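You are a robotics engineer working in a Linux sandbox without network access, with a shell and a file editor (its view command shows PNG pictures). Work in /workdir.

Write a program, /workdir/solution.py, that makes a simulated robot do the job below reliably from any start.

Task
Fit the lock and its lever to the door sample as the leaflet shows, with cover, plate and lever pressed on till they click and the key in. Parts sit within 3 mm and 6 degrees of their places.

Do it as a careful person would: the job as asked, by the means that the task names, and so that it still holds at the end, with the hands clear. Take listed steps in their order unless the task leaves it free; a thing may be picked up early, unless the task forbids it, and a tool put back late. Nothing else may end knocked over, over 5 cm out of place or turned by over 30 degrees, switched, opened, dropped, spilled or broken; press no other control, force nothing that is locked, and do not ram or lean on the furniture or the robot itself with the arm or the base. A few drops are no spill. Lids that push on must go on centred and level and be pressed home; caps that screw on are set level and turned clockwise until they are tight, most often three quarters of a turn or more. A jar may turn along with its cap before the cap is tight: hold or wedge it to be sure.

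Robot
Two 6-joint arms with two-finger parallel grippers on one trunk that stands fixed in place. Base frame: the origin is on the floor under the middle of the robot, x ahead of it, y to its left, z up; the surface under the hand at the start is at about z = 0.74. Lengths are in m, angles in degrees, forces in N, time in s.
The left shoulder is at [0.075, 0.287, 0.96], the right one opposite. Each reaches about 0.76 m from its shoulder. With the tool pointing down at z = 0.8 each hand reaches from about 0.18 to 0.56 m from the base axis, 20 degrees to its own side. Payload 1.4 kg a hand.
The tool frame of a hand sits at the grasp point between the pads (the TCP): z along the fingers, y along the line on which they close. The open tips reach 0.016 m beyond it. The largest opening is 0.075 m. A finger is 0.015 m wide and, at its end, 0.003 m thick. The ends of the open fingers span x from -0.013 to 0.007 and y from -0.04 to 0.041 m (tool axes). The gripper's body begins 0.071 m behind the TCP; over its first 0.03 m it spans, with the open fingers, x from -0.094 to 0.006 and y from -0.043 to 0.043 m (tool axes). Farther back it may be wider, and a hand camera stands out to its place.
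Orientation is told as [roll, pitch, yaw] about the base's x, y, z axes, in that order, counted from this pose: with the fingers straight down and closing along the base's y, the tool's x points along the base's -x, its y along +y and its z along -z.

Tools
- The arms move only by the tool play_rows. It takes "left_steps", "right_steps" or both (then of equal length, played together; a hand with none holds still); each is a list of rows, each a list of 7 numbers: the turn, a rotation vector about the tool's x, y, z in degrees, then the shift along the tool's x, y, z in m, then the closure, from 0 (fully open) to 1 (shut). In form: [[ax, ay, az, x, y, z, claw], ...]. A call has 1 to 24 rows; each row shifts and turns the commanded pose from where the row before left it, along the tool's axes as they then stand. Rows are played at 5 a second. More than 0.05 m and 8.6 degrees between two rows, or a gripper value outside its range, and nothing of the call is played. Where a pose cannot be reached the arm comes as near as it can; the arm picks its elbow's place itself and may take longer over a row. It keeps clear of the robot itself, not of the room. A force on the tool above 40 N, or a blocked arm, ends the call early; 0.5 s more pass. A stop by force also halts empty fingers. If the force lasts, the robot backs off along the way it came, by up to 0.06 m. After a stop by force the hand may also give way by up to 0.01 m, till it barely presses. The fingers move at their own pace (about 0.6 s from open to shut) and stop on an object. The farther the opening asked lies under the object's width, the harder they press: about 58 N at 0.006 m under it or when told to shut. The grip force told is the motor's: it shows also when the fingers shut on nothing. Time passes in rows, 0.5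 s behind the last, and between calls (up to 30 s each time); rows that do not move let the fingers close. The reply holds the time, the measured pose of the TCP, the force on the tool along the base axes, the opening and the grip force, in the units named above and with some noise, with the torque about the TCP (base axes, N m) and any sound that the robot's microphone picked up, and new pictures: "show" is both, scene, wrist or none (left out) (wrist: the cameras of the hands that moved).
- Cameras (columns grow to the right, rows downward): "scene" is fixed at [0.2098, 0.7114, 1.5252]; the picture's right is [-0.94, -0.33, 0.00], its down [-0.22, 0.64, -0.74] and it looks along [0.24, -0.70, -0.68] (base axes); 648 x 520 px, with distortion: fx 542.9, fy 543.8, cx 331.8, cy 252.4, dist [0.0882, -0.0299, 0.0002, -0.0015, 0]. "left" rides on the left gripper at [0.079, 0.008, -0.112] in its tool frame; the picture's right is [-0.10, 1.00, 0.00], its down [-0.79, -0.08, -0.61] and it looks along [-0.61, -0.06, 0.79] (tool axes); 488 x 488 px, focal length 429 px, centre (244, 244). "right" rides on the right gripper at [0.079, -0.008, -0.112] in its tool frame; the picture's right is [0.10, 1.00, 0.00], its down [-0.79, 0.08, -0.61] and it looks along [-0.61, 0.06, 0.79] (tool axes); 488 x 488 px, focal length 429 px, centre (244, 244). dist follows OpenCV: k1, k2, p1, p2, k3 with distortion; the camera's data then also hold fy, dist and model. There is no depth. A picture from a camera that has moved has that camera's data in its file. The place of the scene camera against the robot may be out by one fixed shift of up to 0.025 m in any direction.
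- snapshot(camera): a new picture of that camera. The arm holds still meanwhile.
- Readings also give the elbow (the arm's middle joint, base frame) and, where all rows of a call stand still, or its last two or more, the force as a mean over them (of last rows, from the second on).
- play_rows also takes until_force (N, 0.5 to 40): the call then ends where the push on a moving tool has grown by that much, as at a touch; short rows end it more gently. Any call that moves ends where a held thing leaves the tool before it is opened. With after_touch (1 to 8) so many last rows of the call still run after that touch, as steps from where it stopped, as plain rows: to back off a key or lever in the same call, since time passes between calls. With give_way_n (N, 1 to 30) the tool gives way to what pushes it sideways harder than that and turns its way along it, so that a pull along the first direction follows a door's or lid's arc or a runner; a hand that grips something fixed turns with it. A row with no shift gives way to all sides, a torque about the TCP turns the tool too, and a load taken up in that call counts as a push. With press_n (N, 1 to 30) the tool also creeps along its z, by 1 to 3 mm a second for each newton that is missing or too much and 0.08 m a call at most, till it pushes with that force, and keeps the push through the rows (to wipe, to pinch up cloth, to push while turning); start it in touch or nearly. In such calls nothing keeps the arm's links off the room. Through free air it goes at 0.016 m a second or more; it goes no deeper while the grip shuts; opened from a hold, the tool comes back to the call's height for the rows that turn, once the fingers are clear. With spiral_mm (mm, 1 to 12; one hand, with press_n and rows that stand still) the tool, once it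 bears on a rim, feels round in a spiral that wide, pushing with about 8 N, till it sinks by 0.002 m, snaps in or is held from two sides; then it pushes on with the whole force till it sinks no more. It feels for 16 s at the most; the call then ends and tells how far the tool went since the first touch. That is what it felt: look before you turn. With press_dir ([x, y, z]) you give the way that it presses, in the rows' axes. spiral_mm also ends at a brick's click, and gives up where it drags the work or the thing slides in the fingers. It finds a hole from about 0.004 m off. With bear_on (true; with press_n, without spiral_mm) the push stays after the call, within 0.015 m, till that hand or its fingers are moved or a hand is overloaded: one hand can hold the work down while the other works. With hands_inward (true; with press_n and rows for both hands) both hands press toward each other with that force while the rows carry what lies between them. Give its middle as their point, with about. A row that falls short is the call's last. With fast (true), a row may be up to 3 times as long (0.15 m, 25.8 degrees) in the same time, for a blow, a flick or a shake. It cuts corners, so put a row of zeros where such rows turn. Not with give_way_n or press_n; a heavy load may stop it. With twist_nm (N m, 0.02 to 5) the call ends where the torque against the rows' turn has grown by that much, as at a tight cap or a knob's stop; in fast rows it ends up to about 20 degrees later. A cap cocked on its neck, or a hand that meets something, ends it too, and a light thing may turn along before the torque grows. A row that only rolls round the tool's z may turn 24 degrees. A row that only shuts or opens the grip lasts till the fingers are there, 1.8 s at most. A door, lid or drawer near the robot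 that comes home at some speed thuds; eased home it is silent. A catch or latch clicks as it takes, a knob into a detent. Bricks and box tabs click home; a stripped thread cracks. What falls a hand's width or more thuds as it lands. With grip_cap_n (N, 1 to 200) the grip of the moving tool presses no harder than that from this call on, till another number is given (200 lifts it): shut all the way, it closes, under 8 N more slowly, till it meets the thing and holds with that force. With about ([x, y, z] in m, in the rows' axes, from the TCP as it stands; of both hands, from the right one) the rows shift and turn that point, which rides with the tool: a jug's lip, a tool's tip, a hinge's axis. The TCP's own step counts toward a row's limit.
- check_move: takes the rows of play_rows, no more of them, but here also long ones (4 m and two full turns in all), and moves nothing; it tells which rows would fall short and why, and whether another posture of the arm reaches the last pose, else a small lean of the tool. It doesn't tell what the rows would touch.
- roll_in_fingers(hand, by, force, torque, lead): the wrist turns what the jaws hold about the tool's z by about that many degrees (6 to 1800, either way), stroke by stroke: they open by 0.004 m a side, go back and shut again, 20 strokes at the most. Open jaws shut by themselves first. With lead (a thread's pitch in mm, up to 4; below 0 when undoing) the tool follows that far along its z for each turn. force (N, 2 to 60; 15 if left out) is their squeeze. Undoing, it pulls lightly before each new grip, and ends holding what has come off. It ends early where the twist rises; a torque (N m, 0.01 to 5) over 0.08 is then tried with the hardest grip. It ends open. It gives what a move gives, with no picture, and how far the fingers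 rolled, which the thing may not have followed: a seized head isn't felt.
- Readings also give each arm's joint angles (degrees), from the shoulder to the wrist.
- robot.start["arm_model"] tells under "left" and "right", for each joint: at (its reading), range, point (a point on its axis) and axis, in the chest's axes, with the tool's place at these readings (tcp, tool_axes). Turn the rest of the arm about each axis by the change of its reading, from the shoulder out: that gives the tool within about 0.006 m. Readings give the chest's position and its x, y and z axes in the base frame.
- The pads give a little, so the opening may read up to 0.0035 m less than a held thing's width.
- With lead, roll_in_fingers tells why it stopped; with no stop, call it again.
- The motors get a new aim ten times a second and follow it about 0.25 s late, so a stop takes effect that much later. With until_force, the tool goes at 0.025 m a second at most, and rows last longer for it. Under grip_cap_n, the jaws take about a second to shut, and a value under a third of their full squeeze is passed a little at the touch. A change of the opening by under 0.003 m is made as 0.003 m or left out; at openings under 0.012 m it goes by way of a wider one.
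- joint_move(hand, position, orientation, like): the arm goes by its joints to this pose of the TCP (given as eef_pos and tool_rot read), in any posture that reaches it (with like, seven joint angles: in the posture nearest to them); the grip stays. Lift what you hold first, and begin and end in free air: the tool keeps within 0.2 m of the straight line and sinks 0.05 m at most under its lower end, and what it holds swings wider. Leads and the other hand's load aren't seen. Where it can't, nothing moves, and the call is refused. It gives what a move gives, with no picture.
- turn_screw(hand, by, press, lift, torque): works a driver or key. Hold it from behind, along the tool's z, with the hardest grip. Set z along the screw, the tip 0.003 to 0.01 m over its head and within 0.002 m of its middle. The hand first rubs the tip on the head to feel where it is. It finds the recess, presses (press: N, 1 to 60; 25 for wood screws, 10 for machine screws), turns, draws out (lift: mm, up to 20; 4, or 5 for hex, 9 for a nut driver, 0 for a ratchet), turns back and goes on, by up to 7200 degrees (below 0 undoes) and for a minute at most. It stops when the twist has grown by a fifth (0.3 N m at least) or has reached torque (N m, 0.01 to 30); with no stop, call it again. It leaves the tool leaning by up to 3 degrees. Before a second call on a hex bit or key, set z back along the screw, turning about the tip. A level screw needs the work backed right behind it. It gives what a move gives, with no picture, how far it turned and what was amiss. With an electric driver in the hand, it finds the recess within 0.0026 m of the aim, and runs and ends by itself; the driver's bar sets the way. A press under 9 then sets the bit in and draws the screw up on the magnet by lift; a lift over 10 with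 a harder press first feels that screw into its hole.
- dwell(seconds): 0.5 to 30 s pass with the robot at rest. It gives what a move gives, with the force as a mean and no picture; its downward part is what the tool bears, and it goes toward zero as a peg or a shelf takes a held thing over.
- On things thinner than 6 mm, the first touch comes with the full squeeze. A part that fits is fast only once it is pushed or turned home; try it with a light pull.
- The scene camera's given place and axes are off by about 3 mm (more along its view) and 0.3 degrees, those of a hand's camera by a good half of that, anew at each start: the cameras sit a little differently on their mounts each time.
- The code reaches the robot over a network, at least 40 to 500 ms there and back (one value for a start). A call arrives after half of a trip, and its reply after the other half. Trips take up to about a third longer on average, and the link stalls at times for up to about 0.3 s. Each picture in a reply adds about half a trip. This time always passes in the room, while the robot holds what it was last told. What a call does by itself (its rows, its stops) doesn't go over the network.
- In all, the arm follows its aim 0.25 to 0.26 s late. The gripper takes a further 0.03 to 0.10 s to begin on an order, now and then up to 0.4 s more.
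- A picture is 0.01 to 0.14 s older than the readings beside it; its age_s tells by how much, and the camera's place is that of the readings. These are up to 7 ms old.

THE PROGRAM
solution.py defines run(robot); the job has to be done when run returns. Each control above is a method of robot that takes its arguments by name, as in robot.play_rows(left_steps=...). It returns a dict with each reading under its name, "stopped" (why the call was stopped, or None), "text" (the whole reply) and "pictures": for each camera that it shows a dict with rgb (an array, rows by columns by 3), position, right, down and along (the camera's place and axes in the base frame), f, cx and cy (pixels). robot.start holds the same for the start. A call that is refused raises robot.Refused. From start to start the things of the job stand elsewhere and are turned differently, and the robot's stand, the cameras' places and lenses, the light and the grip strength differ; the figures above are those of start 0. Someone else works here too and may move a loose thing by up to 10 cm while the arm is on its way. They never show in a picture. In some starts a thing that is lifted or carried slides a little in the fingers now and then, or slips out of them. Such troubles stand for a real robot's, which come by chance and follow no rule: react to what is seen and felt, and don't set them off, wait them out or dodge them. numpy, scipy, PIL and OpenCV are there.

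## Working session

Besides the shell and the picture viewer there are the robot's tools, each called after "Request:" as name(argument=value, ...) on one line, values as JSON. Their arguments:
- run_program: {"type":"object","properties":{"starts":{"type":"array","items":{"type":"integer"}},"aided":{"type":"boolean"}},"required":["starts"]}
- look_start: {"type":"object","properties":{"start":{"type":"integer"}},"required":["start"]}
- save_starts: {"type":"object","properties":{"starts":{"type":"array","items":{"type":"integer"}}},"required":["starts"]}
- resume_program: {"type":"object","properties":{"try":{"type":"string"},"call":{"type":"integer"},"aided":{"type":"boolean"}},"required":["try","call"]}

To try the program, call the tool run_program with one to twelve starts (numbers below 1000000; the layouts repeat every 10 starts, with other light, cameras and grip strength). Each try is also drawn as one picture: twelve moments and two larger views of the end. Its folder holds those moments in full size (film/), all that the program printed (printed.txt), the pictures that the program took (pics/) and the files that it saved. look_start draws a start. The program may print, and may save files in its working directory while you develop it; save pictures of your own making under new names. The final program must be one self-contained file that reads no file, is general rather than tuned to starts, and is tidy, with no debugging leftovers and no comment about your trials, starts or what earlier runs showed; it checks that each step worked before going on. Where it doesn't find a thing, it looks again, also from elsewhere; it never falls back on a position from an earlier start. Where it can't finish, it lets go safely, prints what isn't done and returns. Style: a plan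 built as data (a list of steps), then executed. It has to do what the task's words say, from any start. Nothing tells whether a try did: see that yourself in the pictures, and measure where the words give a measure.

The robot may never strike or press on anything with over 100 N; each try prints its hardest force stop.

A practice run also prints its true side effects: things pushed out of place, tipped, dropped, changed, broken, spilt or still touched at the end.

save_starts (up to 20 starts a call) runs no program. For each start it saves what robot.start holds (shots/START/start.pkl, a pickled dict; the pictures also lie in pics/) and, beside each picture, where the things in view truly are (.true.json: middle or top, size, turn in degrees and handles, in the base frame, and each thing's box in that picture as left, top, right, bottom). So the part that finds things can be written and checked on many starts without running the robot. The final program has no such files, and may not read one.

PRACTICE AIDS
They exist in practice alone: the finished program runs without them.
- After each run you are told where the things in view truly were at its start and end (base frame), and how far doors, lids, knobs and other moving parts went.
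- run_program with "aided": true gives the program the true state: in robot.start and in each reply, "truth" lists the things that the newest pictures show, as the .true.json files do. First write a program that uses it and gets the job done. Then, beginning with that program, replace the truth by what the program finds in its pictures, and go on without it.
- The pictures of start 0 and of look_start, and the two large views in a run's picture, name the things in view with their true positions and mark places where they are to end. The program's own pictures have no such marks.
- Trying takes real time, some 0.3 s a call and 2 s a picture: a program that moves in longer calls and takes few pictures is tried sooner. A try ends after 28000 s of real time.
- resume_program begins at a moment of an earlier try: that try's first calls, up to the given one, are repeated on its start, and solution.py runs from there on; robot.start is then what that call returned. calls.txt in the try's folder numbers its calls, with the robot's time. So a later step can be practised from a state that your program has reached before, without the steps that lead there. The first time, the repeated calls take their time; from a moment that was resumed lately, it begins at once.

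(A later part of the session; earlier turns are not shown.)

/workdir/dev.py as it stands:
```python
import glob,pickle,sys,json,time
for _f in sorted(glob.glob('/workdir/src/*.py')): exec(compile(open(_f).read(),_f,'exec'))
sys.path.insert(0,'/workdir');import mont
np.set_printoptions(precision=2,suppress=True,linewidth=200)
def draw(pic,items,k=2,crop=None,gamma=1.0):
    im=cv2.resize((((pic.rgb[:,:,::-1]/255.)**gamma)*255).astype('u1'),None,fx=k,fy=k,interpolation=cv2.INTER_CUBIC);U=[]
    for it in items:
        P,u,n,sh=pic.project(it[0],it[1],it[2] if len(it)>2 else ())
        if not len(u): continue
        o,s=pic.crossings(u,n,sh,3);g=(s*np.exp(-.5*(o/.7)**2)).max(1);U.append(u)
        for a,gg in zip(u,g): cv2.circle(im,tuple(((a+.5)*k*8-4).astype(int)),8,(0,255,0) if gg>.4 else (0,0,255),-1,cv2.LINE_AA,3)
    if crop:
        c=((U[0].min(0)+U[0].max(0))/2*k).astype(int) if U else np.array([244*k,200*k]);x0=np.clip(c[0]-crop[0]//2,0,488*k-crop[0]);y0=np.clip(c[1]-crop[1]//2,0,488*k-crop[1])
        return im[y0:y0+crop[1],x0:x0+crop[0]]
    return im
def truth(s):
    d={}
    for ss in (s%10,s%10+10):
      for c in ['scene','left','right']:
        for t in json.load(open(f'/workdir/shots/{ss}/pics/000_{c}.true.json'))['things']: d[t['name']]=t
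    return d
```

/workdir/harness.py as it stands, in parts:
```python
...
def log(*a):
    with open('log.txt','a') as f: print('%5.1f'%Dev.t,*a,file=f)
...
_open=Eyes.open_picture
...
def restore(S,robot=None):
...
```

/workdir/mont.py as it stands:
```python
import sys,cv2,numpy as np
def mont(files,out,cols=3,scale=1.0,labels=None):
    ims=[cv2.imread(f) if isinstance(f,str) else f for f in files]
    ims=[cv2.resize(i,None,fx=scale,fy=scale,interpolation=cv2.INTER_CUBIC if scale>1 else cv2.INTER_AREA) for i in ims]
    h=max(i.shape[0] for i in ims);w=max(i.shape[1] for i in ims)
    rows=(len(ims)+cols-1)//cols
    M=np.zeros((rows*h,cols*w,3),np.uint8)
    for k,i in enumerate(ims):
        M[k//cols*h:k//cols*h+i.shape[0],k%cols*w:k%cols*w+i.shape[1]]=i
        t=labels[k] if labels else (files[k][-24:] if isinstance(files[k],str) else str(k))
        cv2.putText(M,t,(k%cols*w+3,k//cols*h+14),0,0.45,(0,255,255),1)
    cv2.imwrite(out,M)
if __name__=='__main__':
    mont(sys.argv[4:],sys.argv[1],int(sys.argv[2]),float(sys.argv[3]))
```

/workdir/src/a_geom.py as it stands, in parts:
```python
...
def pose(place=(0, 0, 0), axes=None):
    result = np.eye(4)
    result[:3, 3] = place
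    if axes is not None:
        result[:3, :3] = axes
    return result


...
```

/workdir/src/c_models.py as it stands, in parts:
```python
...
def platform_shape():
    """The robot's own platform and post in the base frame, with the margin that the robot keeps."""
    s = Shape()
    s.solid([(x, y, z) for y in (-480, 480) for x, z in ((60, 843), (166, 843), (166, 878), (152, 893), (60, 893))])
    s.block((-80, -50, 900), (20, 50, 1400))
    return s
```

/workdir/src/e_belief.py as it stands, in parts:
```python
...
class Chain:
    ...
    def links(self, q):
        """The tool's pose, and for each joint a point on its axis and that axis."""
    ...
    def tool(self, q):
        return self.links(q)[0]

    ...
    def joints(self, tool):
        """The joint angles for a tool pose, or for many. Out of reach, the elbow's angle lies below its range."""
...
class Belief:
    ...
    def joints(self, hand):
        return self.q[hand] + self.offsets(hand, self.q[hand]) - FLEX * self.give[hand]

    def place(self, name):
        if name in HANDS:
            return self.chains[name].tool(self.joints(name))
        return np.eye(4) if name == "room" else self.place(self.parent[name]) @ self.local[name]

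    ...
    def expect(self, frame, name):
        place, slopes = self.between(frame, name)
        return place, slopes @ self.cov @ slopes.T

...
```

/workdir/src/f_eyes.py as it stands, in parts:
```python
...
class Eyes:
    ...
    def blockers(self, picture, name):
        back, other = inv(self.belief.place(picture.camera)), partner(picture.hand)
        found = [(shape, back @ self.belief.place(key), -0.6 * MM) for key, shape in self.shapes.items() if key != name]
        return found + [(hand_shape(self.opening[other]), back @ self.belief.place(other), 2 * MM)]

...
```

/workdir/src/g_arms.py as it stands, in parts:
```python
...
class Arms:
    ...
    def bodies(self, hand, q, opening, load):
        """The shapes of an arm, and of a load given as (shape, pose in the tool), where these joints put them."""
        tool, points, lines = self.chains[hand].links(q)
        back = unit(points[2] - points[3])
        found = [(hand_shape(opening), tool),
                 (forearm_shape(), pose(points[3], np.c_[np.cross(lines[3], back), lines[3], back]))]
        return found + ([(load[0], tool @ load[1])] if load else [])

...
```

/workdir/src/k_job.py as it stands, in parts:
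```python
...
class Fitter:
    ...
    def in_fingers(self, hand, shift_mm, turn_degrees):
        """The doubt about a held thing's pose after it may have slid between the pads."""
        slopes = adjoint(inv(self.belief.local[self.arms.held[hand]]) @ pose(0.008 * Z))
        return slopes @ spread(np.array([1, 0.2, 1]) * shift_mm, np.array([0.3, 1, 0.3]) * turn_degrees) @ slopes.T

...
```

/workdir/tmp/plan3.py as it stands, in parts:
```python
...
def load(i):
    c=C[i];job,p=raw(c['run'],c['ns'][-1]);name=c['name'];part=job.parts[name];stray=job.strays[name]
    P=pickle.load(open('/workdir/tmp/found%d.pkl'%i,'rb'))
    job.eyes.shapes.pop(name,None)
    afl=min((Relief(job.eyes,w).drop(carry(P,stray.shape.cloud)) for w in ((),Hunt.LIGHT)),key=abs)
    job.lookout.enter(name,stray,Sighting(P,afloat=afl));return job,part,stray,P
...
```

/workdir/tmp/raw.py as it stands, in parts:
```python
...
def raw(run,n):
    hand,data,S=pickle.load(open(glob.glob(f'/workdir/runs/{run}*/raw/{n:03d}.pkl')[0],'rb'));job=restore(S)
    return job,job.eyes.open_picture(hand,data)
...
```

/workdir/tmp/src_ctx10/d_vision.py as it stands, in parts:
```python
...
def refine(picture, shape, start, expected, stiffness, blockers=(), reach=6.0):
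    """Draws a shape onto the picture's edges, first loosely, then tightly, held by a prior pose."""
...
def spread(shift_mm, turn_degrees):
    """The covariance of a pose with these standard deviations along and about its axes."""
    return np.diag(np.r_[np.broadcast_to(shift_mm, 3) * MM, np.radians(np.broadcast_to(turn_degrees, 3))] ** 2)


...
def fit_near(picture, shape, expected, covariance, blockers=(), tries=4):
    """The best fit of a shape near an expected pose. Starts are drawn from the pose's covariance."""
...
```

```bash
cd /workdir && cat src/b_shape.py; for f in runs/03[0-9]_start*/log.txt runs/04[0-4]_start*/log.txt; do awk -v f=$f '/CHECKPOINT.*held/{n=$5} /CHECKPOINT/&&!/held/{n=""} n!="" && $2=="pic" && $5==n { s=substr($7,2)+0; if (s>14) print substr(f,6,11), $0}' $f; done | sed 's/  */ /g' | cut -c1-110 | head -50
```

```text
# ---------------------------------------------------------------- shapes

def spaced(points, count):
    """So many of the points, chosen far from each other."""
    chosen, room = [], np.linalg.norm(points - points.mean(0), axis=1) + 1
    for _ in range(count):
        chosen.append(points[room.argmax()])
        room = np.minimum(room, np.linalg.norm(points - chosen[-1], axis=1))
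    return np.array(chosen)


class Shape:
    """A rigid thing as sampled edges, round tubes and convex solids. It is built in millimetres.

    An edge sample holds its place, its direction, the normals of the two faces that meet there,
    a shade (1 where the inner side of a hole's rim is to be the darker one) and its rounding.
    """

    def __init__(self):
        self.edges = np.zeros((0, 14))
        self.rounding, self.hollow = 0.0, False
        self.tubes = np.zeros((0, 7))
        self.solids = []
        self.cloud = np.zeros((0, 3))

    def samples(self, places, directions, first, second, shade=0):
        count = len(places)
        columns = [np.broadcast_to(v, (count, 3)) for v in (np.asarray(places) * MM, directions, first, second)]
        self.edges = np.vstack([self.edges, np.hstack(columns + [np.tile((shade, self.rounding * MM), (count, 1))])])

    def line(self, a, b, first, second=None, step=3.0, shade=0):
        a, b = np.array(a, float), np.array(b, float)
        count = max(2, int(np.linalg.norm(b - a) / step + 0.37))
        share = (np.arange(count) + 0.75) / (count + 0.5)
        self.samples(a + share[:, None] * (b - a), unit(b - a), first, first if second is None else second, shade)

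    def arc(self, centre, radius, face, wall=False, span=(0, 360), step=2.0, shade=0):
        """A circle in a face that looks along x or z."""
        count = max(10, int(np.radians(span[1] - span[0]) * radius / step + 0.37))
        angles = np.radians(span[0] + (np.arange(count)[:, None] + 0.5) / count * (span[1] - span[0]))
        out = np.cos(angles) * np.cross(Y, np.abs(face)) + np.sin(angles) * Y
        self.samples(centre + radius * out, np.cross(face, out), face, out if wall else face, shade)

    def rim(self, points, face, step=3.0, shade=0, closed=True):
        """The rim of a hole or mark in a face, counter-clockwise as seen from outside."""
        for a, b in list(zip(points, points[1:] + points[:1]))[:None if closed else -1]:
            self.line(a, b, face, step=step, shade=shade)

    def square(self, centre, half, face=Z):
        """The rim of a square hole in a face that looks along z."""
        corners = [np.add(centre, (half * x, half * y, 0)) for x, y in ((-1, -1), (1, -1), (1, 1), (-1, 1))]
        self.rim(corners[::int(face[2])], face, 2, shade=1)

    def keyhole(self, centre, radius, half_width, length, face=Z):
        """The rim of a cylinder's profile: a round end at the centre and a blade toward -y."""
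        half = np.arcsin(half_width / radius)
        root = -radius * np.cos(half)
        self.arc(centre, radius, face, span=(np.degrees(half) - 90, 270 - np.degrees(half)), step=1.5, shade=1)
        outline = [(-half_width, root, 0), (-half_width, -length, 0), (half_width, -length, 0), (half_width, root, 0)]
        self.rim([np.add(centre, p) for p in outline[::int(face[2])]], face, 1.5, shade=1, closed=False)

    def solid(self, points):
        points = np.array(points, float) * MM
        hull = ConvexHull(points)
        self.solids.append(hull.equations[np.unique(hull.equations.round(6), axis=0, return_index=True)[1]])
        ends = points[hull.simplices], points[np.roll(hull.simplices, 1, axis=1)]
        cloud = np.linspace(*ends, 2 + int(np.ptp(points, axis=0).max() / 0.005)).reshape(-1, 3)
        cells = np.unique(np.round(cloud / 0.006).astype(int) @ (1, 1000, 1000000), return_index=True)[1]
        self.cloud = np.vstack([self.cloud, points, cloud[cells]])
        self.low, self.high = self.cloud.min(0), self.cloud.max(0)
        self.middle, self.radius = (self.low + self.high) / 2, np.linalg.norm(self.high - self.low) / 2

    def block(self, low, high):
        self.solid([(x, y, z) for x in (low[0], high[0]) for y in (low[1], high[1]) for z in (low[2], high[2])])

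    def box(self, low, high, step=3.0, without=()):
        """A box with its edges, but for those that border on the faces named, as '-z'."""
        ends = np.array([low, high], float)
        for k in range(3):
            i, j = (k + 1) % 3, (k + 2) % 3
            for u in (0, 1):
                for v in (0, 1):
                    if "-+"[u] + "xyz"[i] in without or "-+"[v] + "xyz"[j] in without:
                        continue
                    a, b = ends.copy()
                    a[i] = b[i] = ends[u, i]
                    a[j] = b[j] = ends[v, j]
                    self.line(a, b, np.eye(3)[i] * (2 * u - 1), np.eye(3)[j] * (2 * v - 1), step)
        self.block(low, high)

    def prism(self, corners, length, step):
        """An open run of corners, counter-clockwise round the vector `length`, drawn out along it."""
        corners, axis = np.array(corners, float), unit(length)
        normals = list(unit(np.cross(np.diff(corners, axis=0), axis)))
        for a, b, normal in zip(corners, corners[1:], normals):
            self.line(a, b, -axis, normal, 1.5)
            self.line(a + length, b + length, axis, normal, 1.5)
        for corner, first, second in zip(corners, normals[:1] + normals, normals + normals[-1:]):
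            self.line(corner, corner + length, first, second, step)
        self.solid(np.vstack([corners, corners + length]))

    def rod(self, a, b, radius, step=2.0, outline=True):
        a, b = np.array(a, float), np.array(b, float)
        axis = unit(b - a)
        u = unit(np.cross(axis, Y if abs(axis[1]) < 0.9 else X))
        angles = np.arange(20)[:, None] * np.pi / 10
        ring = radius * (np.cos(angles) * u + np.sin(angles) * np.cross(axis, u))
        self.solid(np.vstack([a + ring, b + ring]))
        if outline:
            self.outline(a, b, radius, step)

    def outline(self, a, b, radius, step):
        count = max(3, int(np.linalg.norm(b - a) / step + 0.37))
        share = (np.arange(count)[:, None] + 0.75) / (count + 0.5)
        self.tube(a + share * (b - a), np.tile(unit(b - a), (count, 1)), radius)

    def tube(self, middles, axes, radius):
        self.tubes = np.vstack([self.tubes, np.c_[middles * MM, axes, np.full(len(middles), radius * MM)]])

    def disc(self, radius, height, rounding=0.0, step=2.5):
        """A disc that hangs below the origin, with a rounded upper edge."""
        self.rounding = rounding
        self.arc((0, 0, 0), radius, Z, wall=True, step=step)
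        self.rounding = 0.0
        self.arc((0, 0, -height), radius, -Z, wall=True, step=step)
        self.rod((0, 0, -height), (0, 0, -rounding), radius)

    def cup(self, radius, height, wall):
        """A disc that is open below."""
        self.disc(radius, height, 1.0)
        self.arc((0, 0, -height), radius - wall, -Z, step=2.5)
        self.hollow = True

    def core(self, count):
        """So many points a little way in from the shape's outlines."""
        places, _, first, second = self.edges[:, :12].reshape(-1, 4, 3).transpose(1, 0, 2)
        points = np.vstack([(places - 0.002 * (first + second))[(first * second).sum(1) < 0.9], self.tubes[:, :3]])
        return spaced(points, count)

    def unshaded(self):
        """A copy whose holes may look light or dark."""
        other = copy(self)
        other.edges = self.edges * (np.arange(14) != 12)
        return other

    def seen_from(self, eye):
        """Places, directions and shades of the edges and outlines that face the eye."""
        places, directions, first, second = self.edges[:, :12].reshape(-1, 4, 3).transpose(1, 0, 2)
        sight = unit(eye - places)
        a, b = (sight * first).sum(1)[:, None], (sight * second).sum(1)[:, None]
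        normals = np.where(a * b < 0, np.abs(b) * first + np.abs(a) * second, first + 0.35 * second)
        sharp = (first * second).sum(1, keepdims=True) > 0.5
        places = places + np.where(sharp, 0, self.edges[:, 13:] * (unit(normals) - first - second))
        parts = [np.c_[places, directions, self.edges[:, 12]][np.maximum(a, b)[:, 0] > 0.03]]
        middles, axes, radii = np.split(self.tubes, (3, 6), axis=1)
        across = np.cross(np.cross(axes, eye - middles), axes)
        ratio = np.minimum(radii / np.linalg.norm(across, axis=1, keepdims=True), 1)
        for side in (-1, 1):
            out = ratio * unit(across) + side * np.sqrt(1 - ratio ** 2) * np.cross(axes, unit(across))
            parts.append(np.c_[middles + radii * out, axes, 0 * radii][ratio[:, 0] < 0.9])
        return np.vstack(parts)

    def hides(self, points, eye, grow=-0.15 * MM):
        """Which of the points lie behind or in this shape, as seen from the eye."""
        hidden = np.zeros(len(points), bool)
        for planes in self.solids:
            at_point = points @ planes[:, :3].T + planes[:, 3] - grow
            at_eye = planes[:, :3] @ eye + planes[:, 3] - grow
            with np.errstate(divide="ignore", invalid="ignore"):
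                share = at_point / (at_point - at_eye)
            enters = np.where((at_point > 0) & (at_eye <= 0), share, 0).max(1)
            leaves = np.where((at_point <= 0) & (at_eye > 0), share, 1).min(1)
            hidden |= ~((at_point > 0) & (at_eye > 0)).any(1) & (enters < leaves)
        return hidden

    def distances(self, points):
        return np.min([(points @ planes[:, :3].T + planes[:, 3]).max(1) for planes in self.solids], 0)

    def distance(self, points, limit):
        """How far the nearest of the points is from this shape, or the limit if that is less."""
        near = points[((points > self.low - limit) & (points < self.high + limit)).all(1)]
        return min(limit, self.distances(near).min()) if len(near) else limit


def gap(first, first_place, second, second_place, limit=0.03):
    """The room between two shapes, up to a limit; below 0 where they overlap."""
    between = inv(first_place) @ second_place
    if np.linalg.norm(carry(between, second.middle) - first.middle) > first.radius + second.radius + limit:
        return limit
    room = first.distance(carry(between, second.cloud), limit)
    return min(room, second.distance(carry(inv(between), first.cloud), limit))
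030_start37 518.4 pic 74 r lever 0.26/95 s19 [ 2.4 -0.2 3.5 1.8 2.6 2.2]
030_start39 549.2 pic 66 r lever 0.70/98 s17 [ -0.4 -0.2 -11.5 -0. 0.1 -1.4]
037_start40 95.2 pic 11 l lock 0.58/143 s83 [ 0.3 0.2 -2.7 -0.1 2.8 -0.3]
037_start40 296.2 pic 43 r cover 0.71/117 s122 [-0.2 -0.3 -0.1 2.4 -1.3 -0.2]
037_start41 84.9 pic 10 l lock 0.73/94 s16 [-2.4 2.3 0.1 -0.4 0.5 -1.9]
038_start44 488.5 pic 64 r lever 0.80/120 s2329 [-4.1 -0.1 -0.4 -0.5 7.9 1.8]
038_start44 556.8 pic 72 r key 0.78/74 s19 [ 3. -0. -2.7 0.4 -1.9 0.7]
038_start45 512.2 pic 70 r key 0.61/80 s18 [-4.8 -0.6 1.8 0.5 -4.2 1.8]
038_start48 140.0 pic 20 l lock 0.83/99 s34 [-3.6 5.4 0.2 -0.1 0.5 -0.4]
038_start48 186.3 pic 22 l lock 0.75/79 s1142 [ 7.3 -19.4 0.6 -0.2 -0.6 -18.2]
038_start48 222.7 pic 24 l lock 0.85/71 s172 [ 5.1 -15.9 -0.3 -1.5 0. -18.4]
038_start49 501.2 pic 74 r key 0.61/71 s21 [-0.3 1.3 9.2 0.4 0.4 0.8]
039_start52 241.1 pic 27 r cylinder 0.63/211 s202 [ 0.1 -1.3 0.1 7.8 -0.4 -1.1]
039_start53 134.2 pic 16 l lock 0.72/43 s15 [ 1.3 0.2 -2.6 -0.3 -0.4 0.1]
042_start80 169.9 pic 19 r cylinder 0.74/177 s207 [ 0.7 0.1 -4.1 0.5 -1.1 -0. ]
042_start80 430.0 pic 61 r lever 0.70/105 s17 [ 0. 0. -0. -0. 0.2 -0.5]
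042_start81 240.8 pic 29 r cylinder 0.71/177 s172 [ 0.6 0. -3.7 0.2 -1.6 -0.1]
042_start83 120.9 pic 14 l lock 0.66/199 s81 [ 0.2 0.1 -2.6 -0.1 2.7 0.1]
044_start43 364.8 pic 39 r spindle 0.84/69 s32 [-2.5 -0.1 -5.8 -2.3 1.7 0. ]
044_start43 435.9 pic 45 r spindle 0.84/69 s40 [-2.9 -0. 2.5 -3.5 2.8 0.1]
044_start46 103.5 pic 11 l lock 0.70/174 s946 [ 0. 0.6 -9.2 -0.1 9.6 0.3]
044_start60 193.8 pic 24 l lock 0.53/201 s51 [-0.3 0.4 -2. 0. 2.2 0.2]
044_start64 486.4 pic 62 r lever 0.68/101 s19 [-0.1 0.1 -0. 0.5 0.1 -0.5]
044_start72 147.0 pic 18 l lock 0.62/222 s224 [ 0.5 0.9 -4.3 0.1 4.5 0.8]
044_start72 168.3 pic 20 l lock 0.78/132 s27 [-0.1 -3. -2.9 0.1 0.6 -0.1]
044_start72 222.6 pic 27 r cylinder 0.65/172 s86 [ 0.1 -1.2 -0.9 2.8 0.2 -0.2]
044_start74 161.0 pic 21 r cylinder 0.72/169 s1593 [-6.2 -0.2 -4.2 2.3 1.4 -0.5]
044_start75 88.0 pic 11 l lock 0.66/194 s145 [ 0.5 0.1 -3.5 0.1 3.7 0. ]
```

```bash
cd /workdir && cat tmp/raw.py; cat > tmp/slide.py <<'E'
exec(open('/workdir/dev.py').read());exec(open('/workdir/harness.py').read())
note=lambda *a:None
import re
for run in sys.argv[2:]:
  name=sys.argv[1];L=open('runs/%s/log.txt'%run).read()
  for n in sorted({int(m) for m in re.findall(r'pic (\d+) . '+name,L)}):
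    hand,data,S=pickle.load(open('runs/%s/raw/%03d.pkl'%(run,n),'rb'));job=restore(S);E=job.eyes;B=job.belief
    if job.arms.held[hand]!=name: continue
    p=_open(E,hand,data);ex,cov=B.expect(p.camera,name);bl=E.blockers(p,name);sh=E.shapes[name]
    f0=fit_near(p,sh,ex,2*cov+job.in_fingers(hand,1.5,2),bl);out=[]
    for s in range(-4,19,2):
        st=f0.place@pose(-s*MM*Z);f=refine(p,sh,st,st,np.linalg.inv(job.in_fingers(hand,.7,1)+spread(.2,.2)),bl,3.)
        out.append('%5.1f'%(f.merit-f0.merit))
    print(run[-3:],n,f0,' '.join(out))
E
python tmp/slide.py spindle 044_start43 044_start64 044_start75 044_start61 042_start73 042_start77 042_start78 042_start80 042_start83
```

```text
exec(open('/workdir/dev.py').read());exec(open('/workdir/harness.py').read())
Eyes.open_picture=_open
def note(*w): pass
def raw(run,n):
    hand,data,S=pickle.load(open(glob.glob(f'/workdir/runs/{run}*/raw/{n:03d}.pkl')[0],'rb'));job=restore(S)
    return job,job.eyes.open_picture(hand,data)
def zoom(pic,c,w,h,k,gamma=.8):
    im=((pic.rgb[:,:,::-1]/255.)**gamma*255).astype('u1');x0=int(np.clip(c[0]-w//2,0,488-w));y0=int(np.clip(c[1]-h//2,0,488-h))
    return cv2.resize(im[y0:y0+h,x0:x0+w],None,fx=k,fy=k,interpolation=cv2.INTER_CUBIC)
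t43 29 0.79/71  -3.6  -1.2  -0.5   1.3  -2.0   1.1  -0.9  -3.5  -6.0  -7.3  -8.6  -8.6
t43 30 0.85/69  -3.6  -2.1  -0.2   0.8   0.5   1.8   2.0   1.4  -0.8  -1.3  -4.7  -6.1
t43 31 0.84/71  -2.7  -2.3  -0.0  -0.5  -1.9  -2.1  -0.1   1.8   2.6  -1.2  -1.3  -1.9
t43 32 0.82/71  -3.7  -0.6   0.1  -0.1  -1.3  -3.0  -0.5   2.2   3.3  -3.8  -0.7   0.1
t43 33 0.88/70  -2.8   0.3   0.6   0.3   1.8   1.3  -0.4  -3.1  -1.6  -5.1  -5.9  -6.0
t43 34 0.87/68  -1.4  -0.3  -0.0   0.3   1.1   1.9   3.4  -1.0  -0.3  -0.3  -4.0  -4.4
t43 35 0.82/68   0.7  -0.6  -0.1  -1.2   1.6   3.8   4.4   1.4   0.4   1.9  -1.6  -3.4
t43 36 0.87/68  -3.2  -2.9  -0.7  -0.0   0.8   1.5   3.1   2.8  -0.3  -0.9  -3.3  -4.7
t43 37 0.86/68  -3.4  -1.7   0.1  -1.2  -0.2  -2.6   0.9   2.2  -0.4  -1.0  -3.1  -4.4
t43 38 0.82/67   0.8  -1.0  -0.1   0.9   1.1   3.4  -0.5   3.7   1.2   1.5  -1.5  -3.6
t43 39 0.84/68   1.6   2.4   2.0   2.7   2.0  -0.0  -1.6  -2.7  -1.8  -4.5  -6.5  -8.2
t43 40 0.85/66   2.6   4.3   3.4   5.7   1.3  -0.5  -0.0  -2.7  -2.9  -5.4  -8.0  -7.0
t43 41 0.86/67  -2.0  -2.8   0.3  -1.8  -3.8  -5.6  -7.6  -7.4  -7.9  -9.8 -10.2 -11.7
t43 42 0.90/69  -1.6  -1.1   0.5  -2.6  -4.9  -4.6  -5.5  -7.2  -8.4  -9.0 -10.0 -11.4
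t43 43 0.89/70  -1.5  -0.2  -0.4  -2.0  -3.5  -5.4  -6.0  -7.4  -7.8  -9.2 -10.3 -10.9
t43 44 0.89/70  -3.2  -1.7   0.1  -2.4  -4.3  -4.5  -6.1  -7.7  -8.6  -9.5 -11.6 -12.4
t43 45 0.85/70  -4.4  -2.3  -1.4  -4.1  -4.9  -7.4  -9.5  -9.7 -10.1 -10.5 -11.2 -12.9
t43 46 0.83/67  -3.4  -0.9   0.1  -3.6  -3.3  -5.4  -7.3  -8.6  -9.7  -9.9 -10.5 -11.2
t43 47 0.84/67  -1.9  -0.2   0.1  -2.8  -3.1  -5.6  -7.6  -7.7  -9.0 -10.4  -9.8 -10.4
t64 29 0.88/63  -5.5  -4.6   0.7  -1.6  -2.1  -4.4  -3.4  -3.9  -4.7  -4.7  -6.1  -6.4
t64 30 0.93/63  -4.8  -3.3   0.0  -1.5  -2.9  -4.9  -5.1  -5.2  -4.5  -5.1  -7.2  -6.7
t64 31 0.93/63  -3.3  -3.5   0.0  -1.7  -2.5  -4.0  -3.8  -5.1  -5.3  -5.1  -6.7  -6.1
t64 32 0.92/63  -6.0  -4.8  -0.5  -1.7  -3.1  -5.1  -5.9  -5.5  -4.9  -5.5  -7.5  -7.4
t75 26 0.87/70  -7.6  -6.3  -0.0  -5.8  -5.2  -8.5  -8.1  -7.6  -7.6  -7.6  -9.4  -8.2
t75 27 0.88/69  -5.0  -2.9   0.7  -4.2  -4.6  -6.0  -6.3  -5.7  -5.5  -5.9  -7.7  -7.2
t75 28 0.87/71  -4.0  -2.2  -0.0  -5.7  -5.3  -4.8  -5.5  -7.4  -7.3  -7.2  -6.3  -7.2
t75 29 0.88/71  -7.4  -5.3   0.1  -6.7  -5.7  -8.3  -7.6  -8.4  -9.0  -7.7  -9.5  -9.8
t61 39 0.88/69  -5.7  -2.3   0.3  -4.2  -3.8  -7.0  -7.4  -7.5  -7.6  -7.2  -8.6  -8.8
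t61 40 0.90/69  -7.5  -4.3   0.0  -4.5  -4.5  -8.4  -9.4  -8.1  -7.2  -7.4  -9.6  -9.5
t61 41 0.91/69  -6.9  -5.5  -0.1  -6.1  -5.2  -6.6  -7.1  -8.6  -8.4  -7.9  -8.0  -8.1
t61 42 0.90/69  -5.8  -4.1  -0.1  -5.3  -3.9  -7.1  -8.0  -8.5  -7.6  -6.7  -8.5  -8.8
t73 29 0.79/69  -6.6  -5.1   0.9  -2.4  -3.2  -5.2  -6.1  -5.7  -5.3  -5.4  -4.9  -8.1
t73 30 0.86/69  -4.9  -3.5   0.4  -1.2  -4.6  -5.7  -6.0  -6.7  -5.0  -6.1  -6.3  -6.7
t73 31 0.90/69  -7.4  -5.3   0.6  -4.4  -4.6  -6.6  -5.2  -6.4  -5.4  -6.8  -6.5  -6.8
t73 32 0.88/69  -7.8  -5.6  -0.0  -6.7  -7.2  -7.0  -6.8  -8.0  -7.8  -8.2  -7.0  -7.6
t77 26 0.84/69  -9.1  -6.6   0.0  -3.2  -5.4  -8.3  -8.3  -8.6  -8.5  -8.0  -9.8 -10.9
t77 27 0.90/69  -6.7  -5.2  -0.0  -5.3  -6.7  -5.9  -7.8  -6.9  -8.1  -7.6  -8.8  -7.7
t77 28 0.91/69  -6.7  -6.3  -0.1  -5.0  -7.0  -5.7  -5.8  -7.9  -8.3  -8.0  -7.9  -8.7
t77 29 0.91/69  -7.5  -6.8   0.0  -4.9  -5.6  -4.5  -5.2  -6.4  -8.0  -5.9  -7.3  -8.8
t78 35 0.93/54  -3.3  -1.9  -0.1  -2.1  -3.1  -3.9  -3.3  -2.5  -3.0  -4.1  -4.3  -5.2
t78 36 0.92/54  -3.1  -2.3   0.0  -1.3  -4.7  -4.8  -4.6  -4.7  -4.8  -4.6  -6.3  -5.6
t78 37 0.91/54  -2.1  -0.5  -0.0  -2.0  -3.0  -4.0  -4.0  -4.6  -4.7  -4.3  -5.5  -5.3
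t78 38 0.90/54  -1.2  -2.1   0.0  -1.1  -2.4  -2.7  -3.5  -4.7  -4.3  -3.5  -4.9  -4.5
t80 26 0.85/59  -2.9  -0.4   1.2  -0.8  -0.9  -2.4  -2.5  -1.7  -1.4  -2.5  -2.7  -3.9
t80 27 0.90/60  -5.2  -1.3   0.6  -0.9  -3.1  -4.4  -4.2  -3.6  -3.6  -4.6  -4.9  -5.9
t80 28 0.92/61  -5.5  -1.6  -0.0  -1.2  -3.4  -4.9  -4.7  -4.1  -3.8  -5.1  -5.4  -5.6
t80 29 0.92/63  -6.6  -3.2  -1.5  -2.9  -4.9  -6.8  -5.6  -5.3  -5.2  -6.8  -5.9  -7.7
t83 29 0.84/69  -9.1  -5.2   0.0  -4.3  -4.5  -6.7  -6.6  -6.5  -7.0  -6.7  -6.7  -8.2
t83 30 0.89/69  -7.1  -4.9   0.0  -5.4  -5.0  -6.9  -7.3  -8.4  -7.6  -6.1  -7.8  -8.1
t83 31 0.89/69  -7.9  -5.7  -0.1  -3.7  -3.8  -6.5  -6.5  -6.7  -6.0  -7.2  -7.9  -8.6
t83 32 0.90/69  -7.6  -5.7   0.0  -5.2  -5.2  -8.0  -7.1  -7.5  -8.0  -7.5  -8.9  -8.3
```

```bash
cd /workdir && sed -i "s/    print(run\[-3:\],n,f0,' '.join(out))/    m=max(map(float,out[4:]))\n    if m>-1: print(run[-3:],n,f0,' '.join(out))/" tmp/slide.py; for p in key lever cylinder; do echo $p; python tmp/slide.py $p 044_start64 044_start75 044_start61 042_start73 042_start77 042_start78 042_start80 042_start83 042_start76 042_start79; done; grep -v "  settle" runs/044_start46/log.txt | awk '/held lock/{f=1} f' | sed 's/  */ /g' | cut -c1-100 | head -60
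```

```text
key
t73 71 0.81/29  -3.1   5.7   3.7   2.8  -0.0  -4.5  -6.8  -7.7  -9.3  -9.5 -10.4 -10.1
t79 72 0.79/30  -6.5   2.3   1.9   2.6  -0.3  -5.2  -8.9 -11.7 -11.2 -10.8 -11.9 -13.4
t79 73 0.80/28  -7.1   1.8   1.1  -2.2  -0.2  -5.9  -7.4  -6.6  -7.4  -7.4  -5.6 -10.9
lever
cylinder
 95.4 CHECKPOINT 30 held lock
103.5 pic 11 l door 0.90/106/0.91 s16 [ 0.8 4. -4.3 -0.3 0.3 0.2]
103.5 pic 11 l lock 0.70/174 s946 [ 0. 0.6 -9.2 -0.1 9.6 0.3]
106.0 CALL 34 play_rows {} F [0.1, 0.6, -1.2] left hand out of reach, approached as far as the arm c
106.0 pic 12 l door 0.81/147/0.78 s4 [-0.8 -0.9 -1.3 0. 0.2 -0.1]
106.0 pic 12 l lock 0.72/166 s0 [ 0.2 -0.1 -0. -0. -0. -0.1]
107.5 CALL 36 play_rows {} F [-0.7, 0.5, -2.8] left hand out of reach, approached as far as the arm 
108.8 CALL 37 play_rows {} F [-0.9, -0.6, -3.1] left hand out of reach, approached as far as the arm
108.8 corner [-11. 1. 15.4] [-1.2 5.5 3. ]
109.7 CALL 38 play_rows {} F [0.3, -0.1, -3.0] left hand out of reach, approached as far as the arm 
109.7 corner [-11. 1.1 15.3] [-1.2 5.5 3. ]
110.6 CALL 39 play_rows {} F [-0.2, 0.2, -2.6] left hand out of reach, approached as far as the arm 
110.6 corner [-10.9 1.1 15.2] [-1.1 5.5 3. ]
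111.5 CALL 40 play_rows {} F [-0.4, -0.1, -2.9] left hand out of reach, approached as far as the arm
111.5 corner [-10.9 1.3 15.1] [-1.1 5.5 3. ]
112.4 CALL 41 play_rows {} F [-0.3, -1.0, -1.9] left hand out of reach, approached as far as the arm
112.4 corner [-10.9 1.4 15. ] [-1.1 5.5 3. ]
113.3 CALL 42 play_rows {} F [-0.6, 0.6, -2.0] left hand out of reach, approached as far as the arm 
113.3 corner [-10.9 1.4 15.1] [-1.1 5.5 3. ]
114.2 CALL 43 play_rows {} F [0.3, -0.4, -2.3] left hand out of reach, approached as far as the arm 
114.2 corner [-10.9 1.5 15. ] [-1.1 5.5 3. ]
115.0 CALL 44 play_rows {} F [-0.1, 0.5, -2.1] left hand out of reach, approached as far as the arm 
115.0 corner [-10.9 1.5 15. ] [-1.1 5.5 3. ]
116.0 CALL 45 play_rows {} F [0.0, 0.1, -2.7] left hand out of reach, approached as far as the arm c
116.0 corner [-10.9 1.6 14.9] [-1.1 5.5 3. ]
116.8 CALL 46 play_rows {} F [0.4, -0.7, -2.9] left hand out of reach, approached as far as the arm 
116.8 corner [-10.9 1.6 14.9] [-1.1 5.5 3. ]
117.7 CALL 47 play_rows {} F [-0.8, -0.7, -2.2] left hand out of reach, approached as far as the arm
117.7 corner [-10.9 1.6 14.9] [-1.1 5.5 3. ]
118.6 CALL 48 play_rows {} F [0.7, -0.2, -2.9] left hand out of reach, approached as far as the arm 
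118.6 corner [-10.9 1.6 14.8] [-1.1 5.5 3. ]
119.5 CALL 49 play_rows {} F [-0.3, 0.0, -3.0] left hand out of reach, approached as far as the arm 
119.5 corner [-10.9 1.7 14.7] [-1.1 5.5 3. ]
119.5 pic 13 l door 0.80/146/0.81 s9 [-3. -0.8 -0.4 -0. 0.1 -0.1]
119.5 pic 13 l lock 0.70/164 s1 [ 0.4 -0.1 -0.2 -0. 0.2 -0.1]
121.1 CALL 51 play_rows {} F [0.3, 0.3, -2.9] left hand out of reach, approached as far as the arm c
121.1 pic 14 l door 0.83/144/0.82 s3 [-2. 0. 0. 0. 0. -0.]
121.1 pic 14 l lock 0.71/161 s0 [ 0.1 -0. -0. -0. 0. -0. ]
122.5 CALL 53 play_rows {} F [0.1, -0.4, -3.0] left hand out of reach, approached as far as the arm 
123.8 CALL 54 play_rows {} F [-0.6, 0.1, -1.9] left hand out of reach, approached as far as the arm 
123.8 corner [-7.5 3.7 13.9] [-1. 5.5 3.2]
124.7 CALL 55 play_rows {} F [-0.2, -0.5, -2.6] left hand out of reach, approached as far as the arm
124.7 corner [-7.5 3.7 13.8] [-1. 5.5 3.2]
125.5 CALL 56 play_rows {} F [-0.5, -0.1, -2.6] left hand out of reach, approached as far as the arm
125.5 corner [-7.6 3.9 13.7] [-1. 5.5 3.2]
126.4 CALL 57 play_rows {} F [-0.2, -1.1, -3.0] left hand out of reach, approached as far as the arm
126.4 corner [-7.6 3.9 13.7] [-1. 5.5 3.2]
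127.3 CALL 58 play_rows {} F [-0.2, 0.4, -2.4] left hand out of reach, approached as far as the arm 
127.3 corner [-7.5 3.9 13.7] [-1. 5.5 3.2]
128.2 CALL 59 play_rows {} F [-0.4, -0.3, -1.7] left hand out of reach, approached as far as the arm
128.2 corner [-7.6 4. 13.6] [-1. 5.5 3.2]
129.1 CALL 60 play_rows {} F [0.2, 0.7, -1.9] left hand out of reach, approached as far as the arm c
129.1 corner [-7.4 4. 13.5] [-0.9 5.5 3.2]
130.0 CALL 61 play_rows {} F [-0.5, 0.3, -1.3] left hand out of reach, approached as far as the arm 
130.0 corner [-7.4 4.1 13.5] [-0.9 5.5 3.2]
130.9 CALL 62 play_rows {} F [-0.4, 0.3, -3.1] left hand out of reach, approached as far as the arm 
130.9 corner [-7.4 4.1 13.5] [-0.9 5.5 3.2]
131.9 CALL 63 play_rows {} F [0.6, 0.4, -2.1] left hand out of reach, approached as far as the arm c
131.9 corner [-7.4 4.1 13.5] [-0.9 5.5 3.2]
132.7 CALL 64 play_rows {} F [-0.3, -0.3, -2.1] left hand out of reach, approached as far as the arm
```

```bash
cd /workdir && grep -v "  settle" runs/044_start46/log.txt | awk '/TROUBLE/{f=1} f' | grep -v "pic.*\(door\|holder\|rest\)" | sed 's/  */ /g' | cut -c1-260 | head -40; grep -m1 "out of reach" runs/044_start46/log.txt; grep -E "TAKE|closed|in hand" runs/044_start46/log.txt; python mont.py tmp/m.png 2 0.6 runs/044_start46/dbg/010.jpg runs/044_start46/dbg/011.jpg; grep -n "def platform_shape" -A12 src/c_models.py;  grep -n "def forearm_shape" -A12 src/c_models.py; grep -n "def hand_shape" -B3 -A22 src/c_models.py
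```

```text
208.7 TROUBLE the lock does not go into the mortise
231.4 CALL 155 play_rows {} F [0.5, 1.2, 3.9] the left forearm leant on something, up to 21 N
232.7 CALL 156 play_rows {} F [1.1, 3.4, 8.8] the left forearm leant on something, up to 38 N | hardest press of base, trunk or arm so far: 37 N
233.8 CALL 157 play_rows {} F [2.5, 4.4, 11.5] left hand out of reach, approached as far as the arm can: row 2 (row 2: the arm would meet the robot's body; short by 0.007 m and 0.0 degrees) | the left forearm leant on something, up to 42 N | hardest press of b
234.7 CALL 158 play_rows {} F [1.9, 4.9, 11.0] left hand out of reach, approached as far as the arm can: row 1 (row 1: the arm would meet the robot's body; short by 0.006 m and 0.0 degrees) | the left forearm leant on something, up to 40 N | hardest press of b
235.5 CALL 159 play_rows {} F [2.5, 4.1, 11.1] left hand out of reach, approached as far as the arm can: row 1 (row 1: the arm would meet the robot's body; short by 0.007 m and 0.0 degrees) | the left forearm leant on something, up to 40 N | hardest press of b
235.5 pic 25 l lock 0.73/153 s1 [-0.1 -0. -0. -0.1 0.1 -0. ]
236.9 CALL 161 play_rows {} F [1.8, 4.2, 10.8] left hand out of reach, approached as far as the arm can: row 1 (row 1: the arm would meet the robot's body; short by 0.004 m and 0.0 degrees) | the left forearm leant on something, up to 40 N | hardest press of b
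237.9 CALL 162 play_rows {} F [1.3, 5.2, 10.2] left hand out of reach, approached as far as the arm can: row 1 (row 1: the arm would meet the robot's body; short by 0.004 m and 0.0 degrees) | the left forearm leant on something, up to 40 N | hardest press of b
239.0 CALL 163 play_rows {} F [0.2, 0.6, -1.7] left hand out of reach, approached as far as the arm can: row 3 (row 3: the arm would meet the robot's body; short by 0.006 m and 0.0 degrees) | the left forearm leant on something, up to 45 N | hardest press of b
241.0 CALL 164 play_rows {} F [0.1, 3.1, 9.8] the left forearm leant on something, up to 38 N | hardest press of base, trunk or arm so far: 45 N
242.6 CALL 165 play_rows {} F [0.4, 0.0, -1.6] the left forearm leant on something, up to 47 N | hardest press of base, trunk or arm so far: 46 N | stopped in row 5 (left hand): the arm was blocked (forearm on something outside); the commanded pose is now the 
244.9 CALL 166 play_rows {} F [4.2, 5.4, 8.2] the left forearm leant on something, up to 40 N | hardest press of base, trunk or arm so far: 46 N
246.4 CALL 167 play_rows {} F [0.5, 0.1, -2.0] the left forearm leant on something, up to 45 N | hardest press of base, trunk or arm so far: 46 N | stopped in row 4 (left hand): the arm was blocked (forearm on something outside); the commanded pose is now the 
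248.5 CALL 168 play_rows {} F [3.5, 4.8, 8.2] the left forearm leant on something, up to 40 N | hardest press of base, trunk or arm so far: 46 N
251.0 CALL 169 play_rows {} F [0.6, 0.5, -2.2] the left forearm leant on something, up to 47 N | hardest press of base, trunk or arm so far: 47 N | stopped in row 10 (left hand): the arm was blocked (forearm on something outside); the commanded pose is now the
252.5 CALL 170 play_rows {} F [0.1, 0.1, 0.5] the left forearm leant on something, up to 22 N | hardest press of base, trunk or arm so far: 47 N
254.0 CALL 171 play_rows {} F [0.3, 1.2, 3.1] the left forearm leant on something, up to 20 N | hardest press of base, trunk or arm so far: 47 N
256.0 CALL 172 play_rows {} F [-0.3, -0.9, 1.0] the left forearm leant on something, up to 14 N | hardest press of base, trunk or arm so far: 47 N
257.6 CALL 173 play_rows {} F [0.3, -0.5, -4.3] the left forearm leant on something, up to 5 N | hardest press of base, trunk or arm so far: 47 N
259.1 CALL 174 play_rows {} F [0.6, -1.0, -3.1] hardest press of base, trunk or arm so far: 47 N
260.3 CALL 175 play_rows {} F [1.0, 0.0, -4.5] hardest press of base, trunk or arm so far: 47 N
266.3 CALL 176 play_rows {} F [3.0, 3.0, -0.3] hardest press of base, trunk or arm so far: 47 N
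271.9 CALL 177 play_rows {} F [-1.9, -0.4, 0.4] hardest press of base, trunk or arm so far: 47 N
277.6 CALL 178 play_rows {} F [-3.4, 1.3, 0.4] hardest press of base, trunk or arm so far: 47 N
278.5 CALL 179 play_rows {} F [-0.8, 0.1, 0.6] hardest press of base, trunk or arm so far: 47 N
280.8 CALL 180 play_rows {} F [1.5, 0.4, -1.5] hardest press of base, trunk or arm so far: 47 N
281.9 CALL 181 play_rows {} F [0.0, -0.4, -0.9] hardest press of base, trunk or arm so far: 47 N
287.8 CALL 183 play_rows {} F [0.8, -1.2, -1.0] hardest press of base, trunk or arm so far: 47 N
289.5 CALL 184 play_rows {} F [0.6, 0.1, -0.6] hardest press of base, trunk or arm so far: 47 N
291.0 CALL 185 play_rows {} F [2.6, -0.4, 0.1] hardest press of base, trunk or arm so far: 47 N
292.1 CALL 186 play_rows {} F [0.8, 0.9, -0.1] hardest press of base, trunk or arm so far: 47 N
298.0 CALL 188 play_rows {} F [0.5, 0.9, -0.9] hardest press of base, trunk or arm so far: 47 N
300.5 CALL 189 play_rows {} F [0.7, 0.2, 0.8] hardest press of base, trunk or arm so far: 47 N
301.9 CALL 190 play_rows {} F [0.6, 0.5, 0.4] hardest press of base, trunk or arm so far: 47 N
301.9 HUNT lock [314.5 357.2 9.6] [-0.5 0.1 10. ] merit 229 q 0.77 clear 3 afloat -0.3 proof 1.0 None
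306.5 CALL 192 dwell {'seconds': 0.5} F [-0.6, -0.1, 0.3] hardest press of base, trunk or arm so far: 47 N
306.5 CHECKPOINT 192 found lock
306.5 TAKE lock left 38.062858052032645 [ 0. -1.7 -9.8] 0.0193
314.3 CALL 193 play_rows {} F [1.1, 0.2, 0.0] hardest press of base, trunk or arm so far: 47 N
106.0 CALL 34 play_rows {} F [0.1, 0.6, -1.2] left hand out of reach, approached as far as the arm can: row 4 (row 4: the arm would meet the robot's body; short by 0.004 m and 1.0 degrees) | the left forearm leant on something, up to 5 N
 71.2 TAKE lock left 26.533988032982542 [ 9.5  0.7 -3.1] 0.020510080373786942
 90.9 closed 19.8 20.51008037378694 [-0.  -0.   0.4  0.2  0.   0.2]
 93.4 in hand [-0.9 -0.7 -1.4 -4.3  0.1 -0.5] 4.374029954390285
306.5 TAKE lock left 38.062858052032645 [ 0.  -1.7 -9.8] 0.0193
333.8 closed 19.2 19.3 [ 0.7  0.   0.6 -0.1 -0.2  0. ]
336.1 in hand [ 0.8 -0.1  0.4  0.3 -0.5  0. ] 6.679143372643312
216:def platform_shape():
217-    """The robot's own platform and post in the base frame, with the margin that the robot keeps."""
218-    s = Shape()
219-    s.solid([(x, y, z) for y in (-480, 480) for x, z in ((60, 843), (166, 843), (166, 878), (152, 893), (60, 893))])
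220-    s.block((-80, -50, 900), (20, 50, 1400))
221-    return s
208:def forearm_shape():
209-    """Origin: the wrist's pitch joint; z runs toward the elbow."""
210-    s = Shape()
211-    s.rod((0, 0, -35), (0, 0, 250), 40, outline=False)
212-    return s
213-
214-
215-@lru_cache(maxsize=1)
216-def platform_shape():
217-    """The robot's own platform and post in the base frame, with the margin that the robot keeps."""
218-    s = Shape()
219-    s.solid([(x, y, z) for y in (-480, 480) for x, z in ((60, 843), (166, 843), (166, 878), (152, 893), (60, 893))])
220-    s.block((-80, -50, 900), (20, 50, 1400))
190-    return s
191-
192-
193:def hand_shape(opening, tips=True):
194-    """The gripper with its camera and wrist, in the tool frame."""
195-    return built_hand(round(opening / MM), tips)
196-
197-
198-@lru_cache(maxsize=None)
199-def built_hand(opening_mm, tips):
200-    s = finger_shape(opening_mm * MM, tips)
201-    s.solid([(x, y, z) for y in (-22, 22) for x, z in ((89, -102), (67, -119), (84, -141), (106, -124))])
202-    s.rod((-12, 0, -138), (80, 0, -124), 14, outline=False)
203-    s.rod((-44, 0, -200), (-44, 0, -101), 33, outline=False)
204-    return s
205-
206-
207-@lru_cache(maxsize=1)
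208-def forearm_shape():
209-    """Origin: the wrist's pitch joint; z runs toward the elbow."""
210-    s = Shape()
211-    s.rod((0, 0, -35), (0, 0, 250), 40, outline=False)
212-    return s
213-
214-
215-@lru_cache(maxsize=1)
```

View /workdir/tmp/m.png

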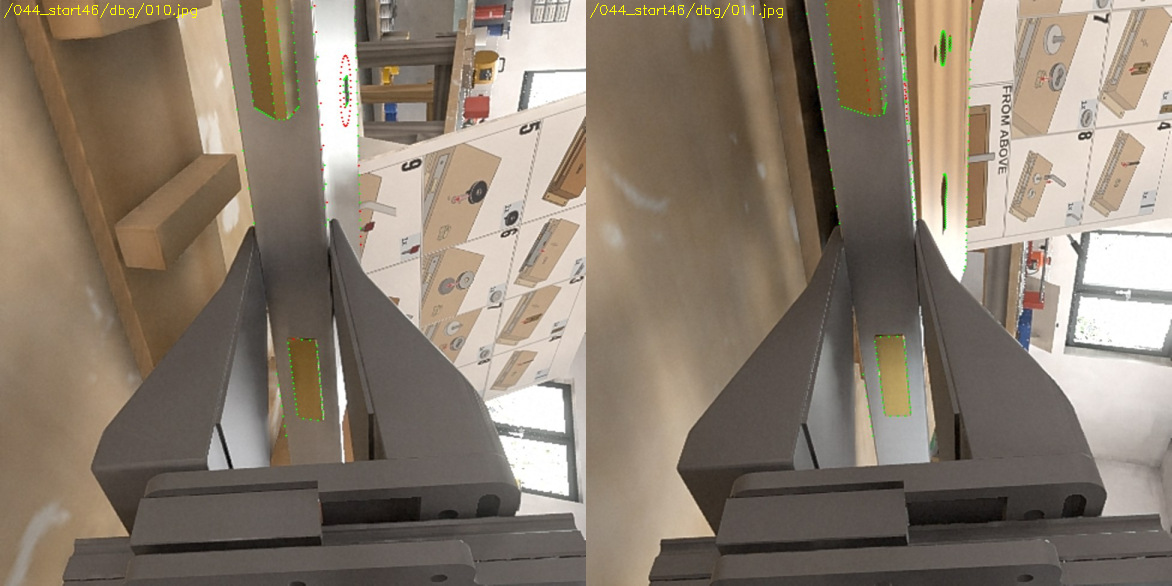

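```bash
cd /workdir && cat > tmp/t.py <<'E'
exec(open('/workdir/tmp/raw.py').read())
for run,n in (('044_start46',11),('044_start46',12),('044_start46',13),('044_start46',14),('044_start46',25)):
    job,p=raw(run,n);A=job.arms;B=job.belief;h=p.hand
    q=B.joints(h);tool,pts,lines=A.chains[h].links(q)
    bod=A.bodies(h,q,.02,None)
    print(n,q.round(1),'elbow',pts[2].round(3),'J4',pts[3].round(3),'J5',pts[4].round(3),'tcp',tool[:3,3].round(3),tool[:3,2].round(2),'gap',[round(1000*gap(*b,platform_shape(),np.eye(4),.1),1) for b in bod])
print(A.chains[h].lengths,A.chains[h].bend)
E
python tmp/t.py; grep -l "leant" runs/0[2-4]*/log.txt | tr '\n' ' '; ls runs/044_start46/film; sed -n 185,190p src/c_models.py; grep -n "def finger_shape" -A16 src/c_models.py
```

```text
11 [ 68.7  55.5  97.3 -11.  157.7 -40.2] elbow [0.15 0.08 1.11] J4 [ 0.21 -0.07  0.92] J5 [ 0.22 -0.12  0.86] tcp [ 0.38 -0.06  0.81] [ 0.95  0.12 -0.3 ] gap [np.float64(12.2), np.float64(10.8)]
12 [ 69.   61.2  98.2 -29.3 162.2 -51. ] elbow [0.15 0.07 1.09] J4 [ 0.2  -0.07  0.88] J5 [ 0.22 -0.12  0.83] tcp [ 0.38 -0.06  0.8 ] [ 0.97  0.12 -0.2 ] gap [np.float64(16.3), np.float64(-5.6)]
13 [ 68.8  61.5  98.4 -31.9 162.7 -53.2] elbow [0.15 0.07 1.09] J4 [ 0.2  -0.07  0.88] J5 [ 0.22 -0.12  0.83] tcp [ 0.38 -0.06  0.8 ] [ 0.97  0.13 -0.18] gap [np.float64(17.9), np.float64(-5.3)]
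14 [ 68.7  61.5  98.5 -32.  162.7 -53.2] elbow [0.15 0.07 1.09] J4 [ 0.2  -0.07  0.88] J5 [ 0.22 -0.12  0.83] tcp [ 0.38 -0.05  0.8 ] [ 0.97  0.13 -0.18] gap [np.float64(19.1), np.float64(-4.3)]
25 [-42.1  61.4 120.6  77.7  38.2  98.3] elbow [0.25 0.47 1.09] J4 [0.28 0.5  0.84] J5 [0.23 0.45 0.83] tcp [0.29 0.29 0.81] [ 0.07 -0.99 -0.11] gap [np.float64(18.7), np.float64(68.5)]
[0.26 0.25 0.07] -13.751197093125413
runs/029_start39/log.txt runs/037_start41/log.txt runs/038_start48/log.txt runs/039_start50/log.txt runs/039_start56/log.txt runs/044_start46/log.txt 00_0s.png
01_40s.png
02_71s.png
03_91s.png
04_119s.png
05_141s.png
06_176s.png
07_208s.png
08_260s.png
09_314s.png
10_389s.png
11_440s.png
        if tips:
            s.solid(waist + [at(7, 0, 16), at(-5, 0, 15), at(7, 2.6, 16), at(-5, 2.6, 15)])
        s.solid(waist + [at(7, 22, -47), at(7, 24, -66), at(7, 0, -66), at(-76, 0, -66), at(-76, 24, -66)])
        s.solid([at(x, out, z) for out in (0, 24) for x, z in ((-55, -48), (-94, -60), (-94, -72), (-55, -72))])
    s.block((-94, -43, -101), (9, 43, -64))
    return s
173:def finger_shape(opening, tips=True):
174-    """The fingers and the gripper's body in the tool frame, with edges near the tips."""
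175-    s = Shape()
176-    for side in (-1, 1):
177-        def at(x, out, z):
178-            return x, side * (opening / MM / 2 + out), z
179-        s.line(at(7.05, 3.05, 13.2), at(7.05, 6.7, -7.3), X, step=1.5)
180-        s.line(at(7.3, 7.75, -13.3), at(7.3, 15.7, -32.3), X, step=1.5)
181-        s.line(at(6, 0.6, 16.1), at(6, 2.0, 16.1), X, step=0.5)
182-        s.line(at(3, 0, 14.45), at(-2, 0, 14.45), -side * Y, step=1.2)
183-        s.line(at(-9, 0, 10.2), at(-36.2, 1.2, -21.3), -side * Y, step=3)
184-        waist = [at(-26, 0, -10), at(7, 0, -10), at(-26, 3, -10), at(7, 7.3, -10)]
185-        if tips:
186-            s.solid(waist + [at(7, 0, 16), at(-5, 0, 15), at(7, 2.6, 16), at(-5, 2.6, 15)])
187-        s.solid(waist + [at(7, 22, -47), at(7, 24, -66), at(7, 0, -66), at(-76, 0, -66), at(-76, 24, -66)])
188-        s.solid([at(x, out, z) for out in (0, 24) for x, z in ((-55, -48), (-94, -60), (-94, -72), (-55, -72))])
189-    s.block((-94, -43, -101), (9, 43, -64))
```

```bash
cd /workdir && python - <<'E'
import json
for s in range(10):
    d={}
    for ss in (s,s+10):
      for c in ['scene','left','right']:
        for t in json.load(open(f'shots/{ss}/pics/000_{c}.true.json'))['things']: d[t['name']]=t
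    job=('mortise lock','lock cylinder','square spindle','handle rose','door key','rose cover','keyhole plate','door lever','lock rest')
    print(s,'; '.join('%s %s %s %s'%(k,[round(100*v) for v in t.get('middle',t.get('top'))],[round(100*v) for v in t.get('size',[])],round(t.get('turned',t.get('turn',0)) or 0)) for k,t in d.items() if k not in job)[:700])
print(d['door lock leaflet'])
E
python mont.py tmp/m.png 5 0.42 shots/[0-9]/pics/000_scene.png
```

```text
Traceback (most recent call last):
  File "<stdin>", line 8, in <module>
  File "<stdin>", line 8, in <genexpr>
TypeError: 'NoneType' object is not iterable
```

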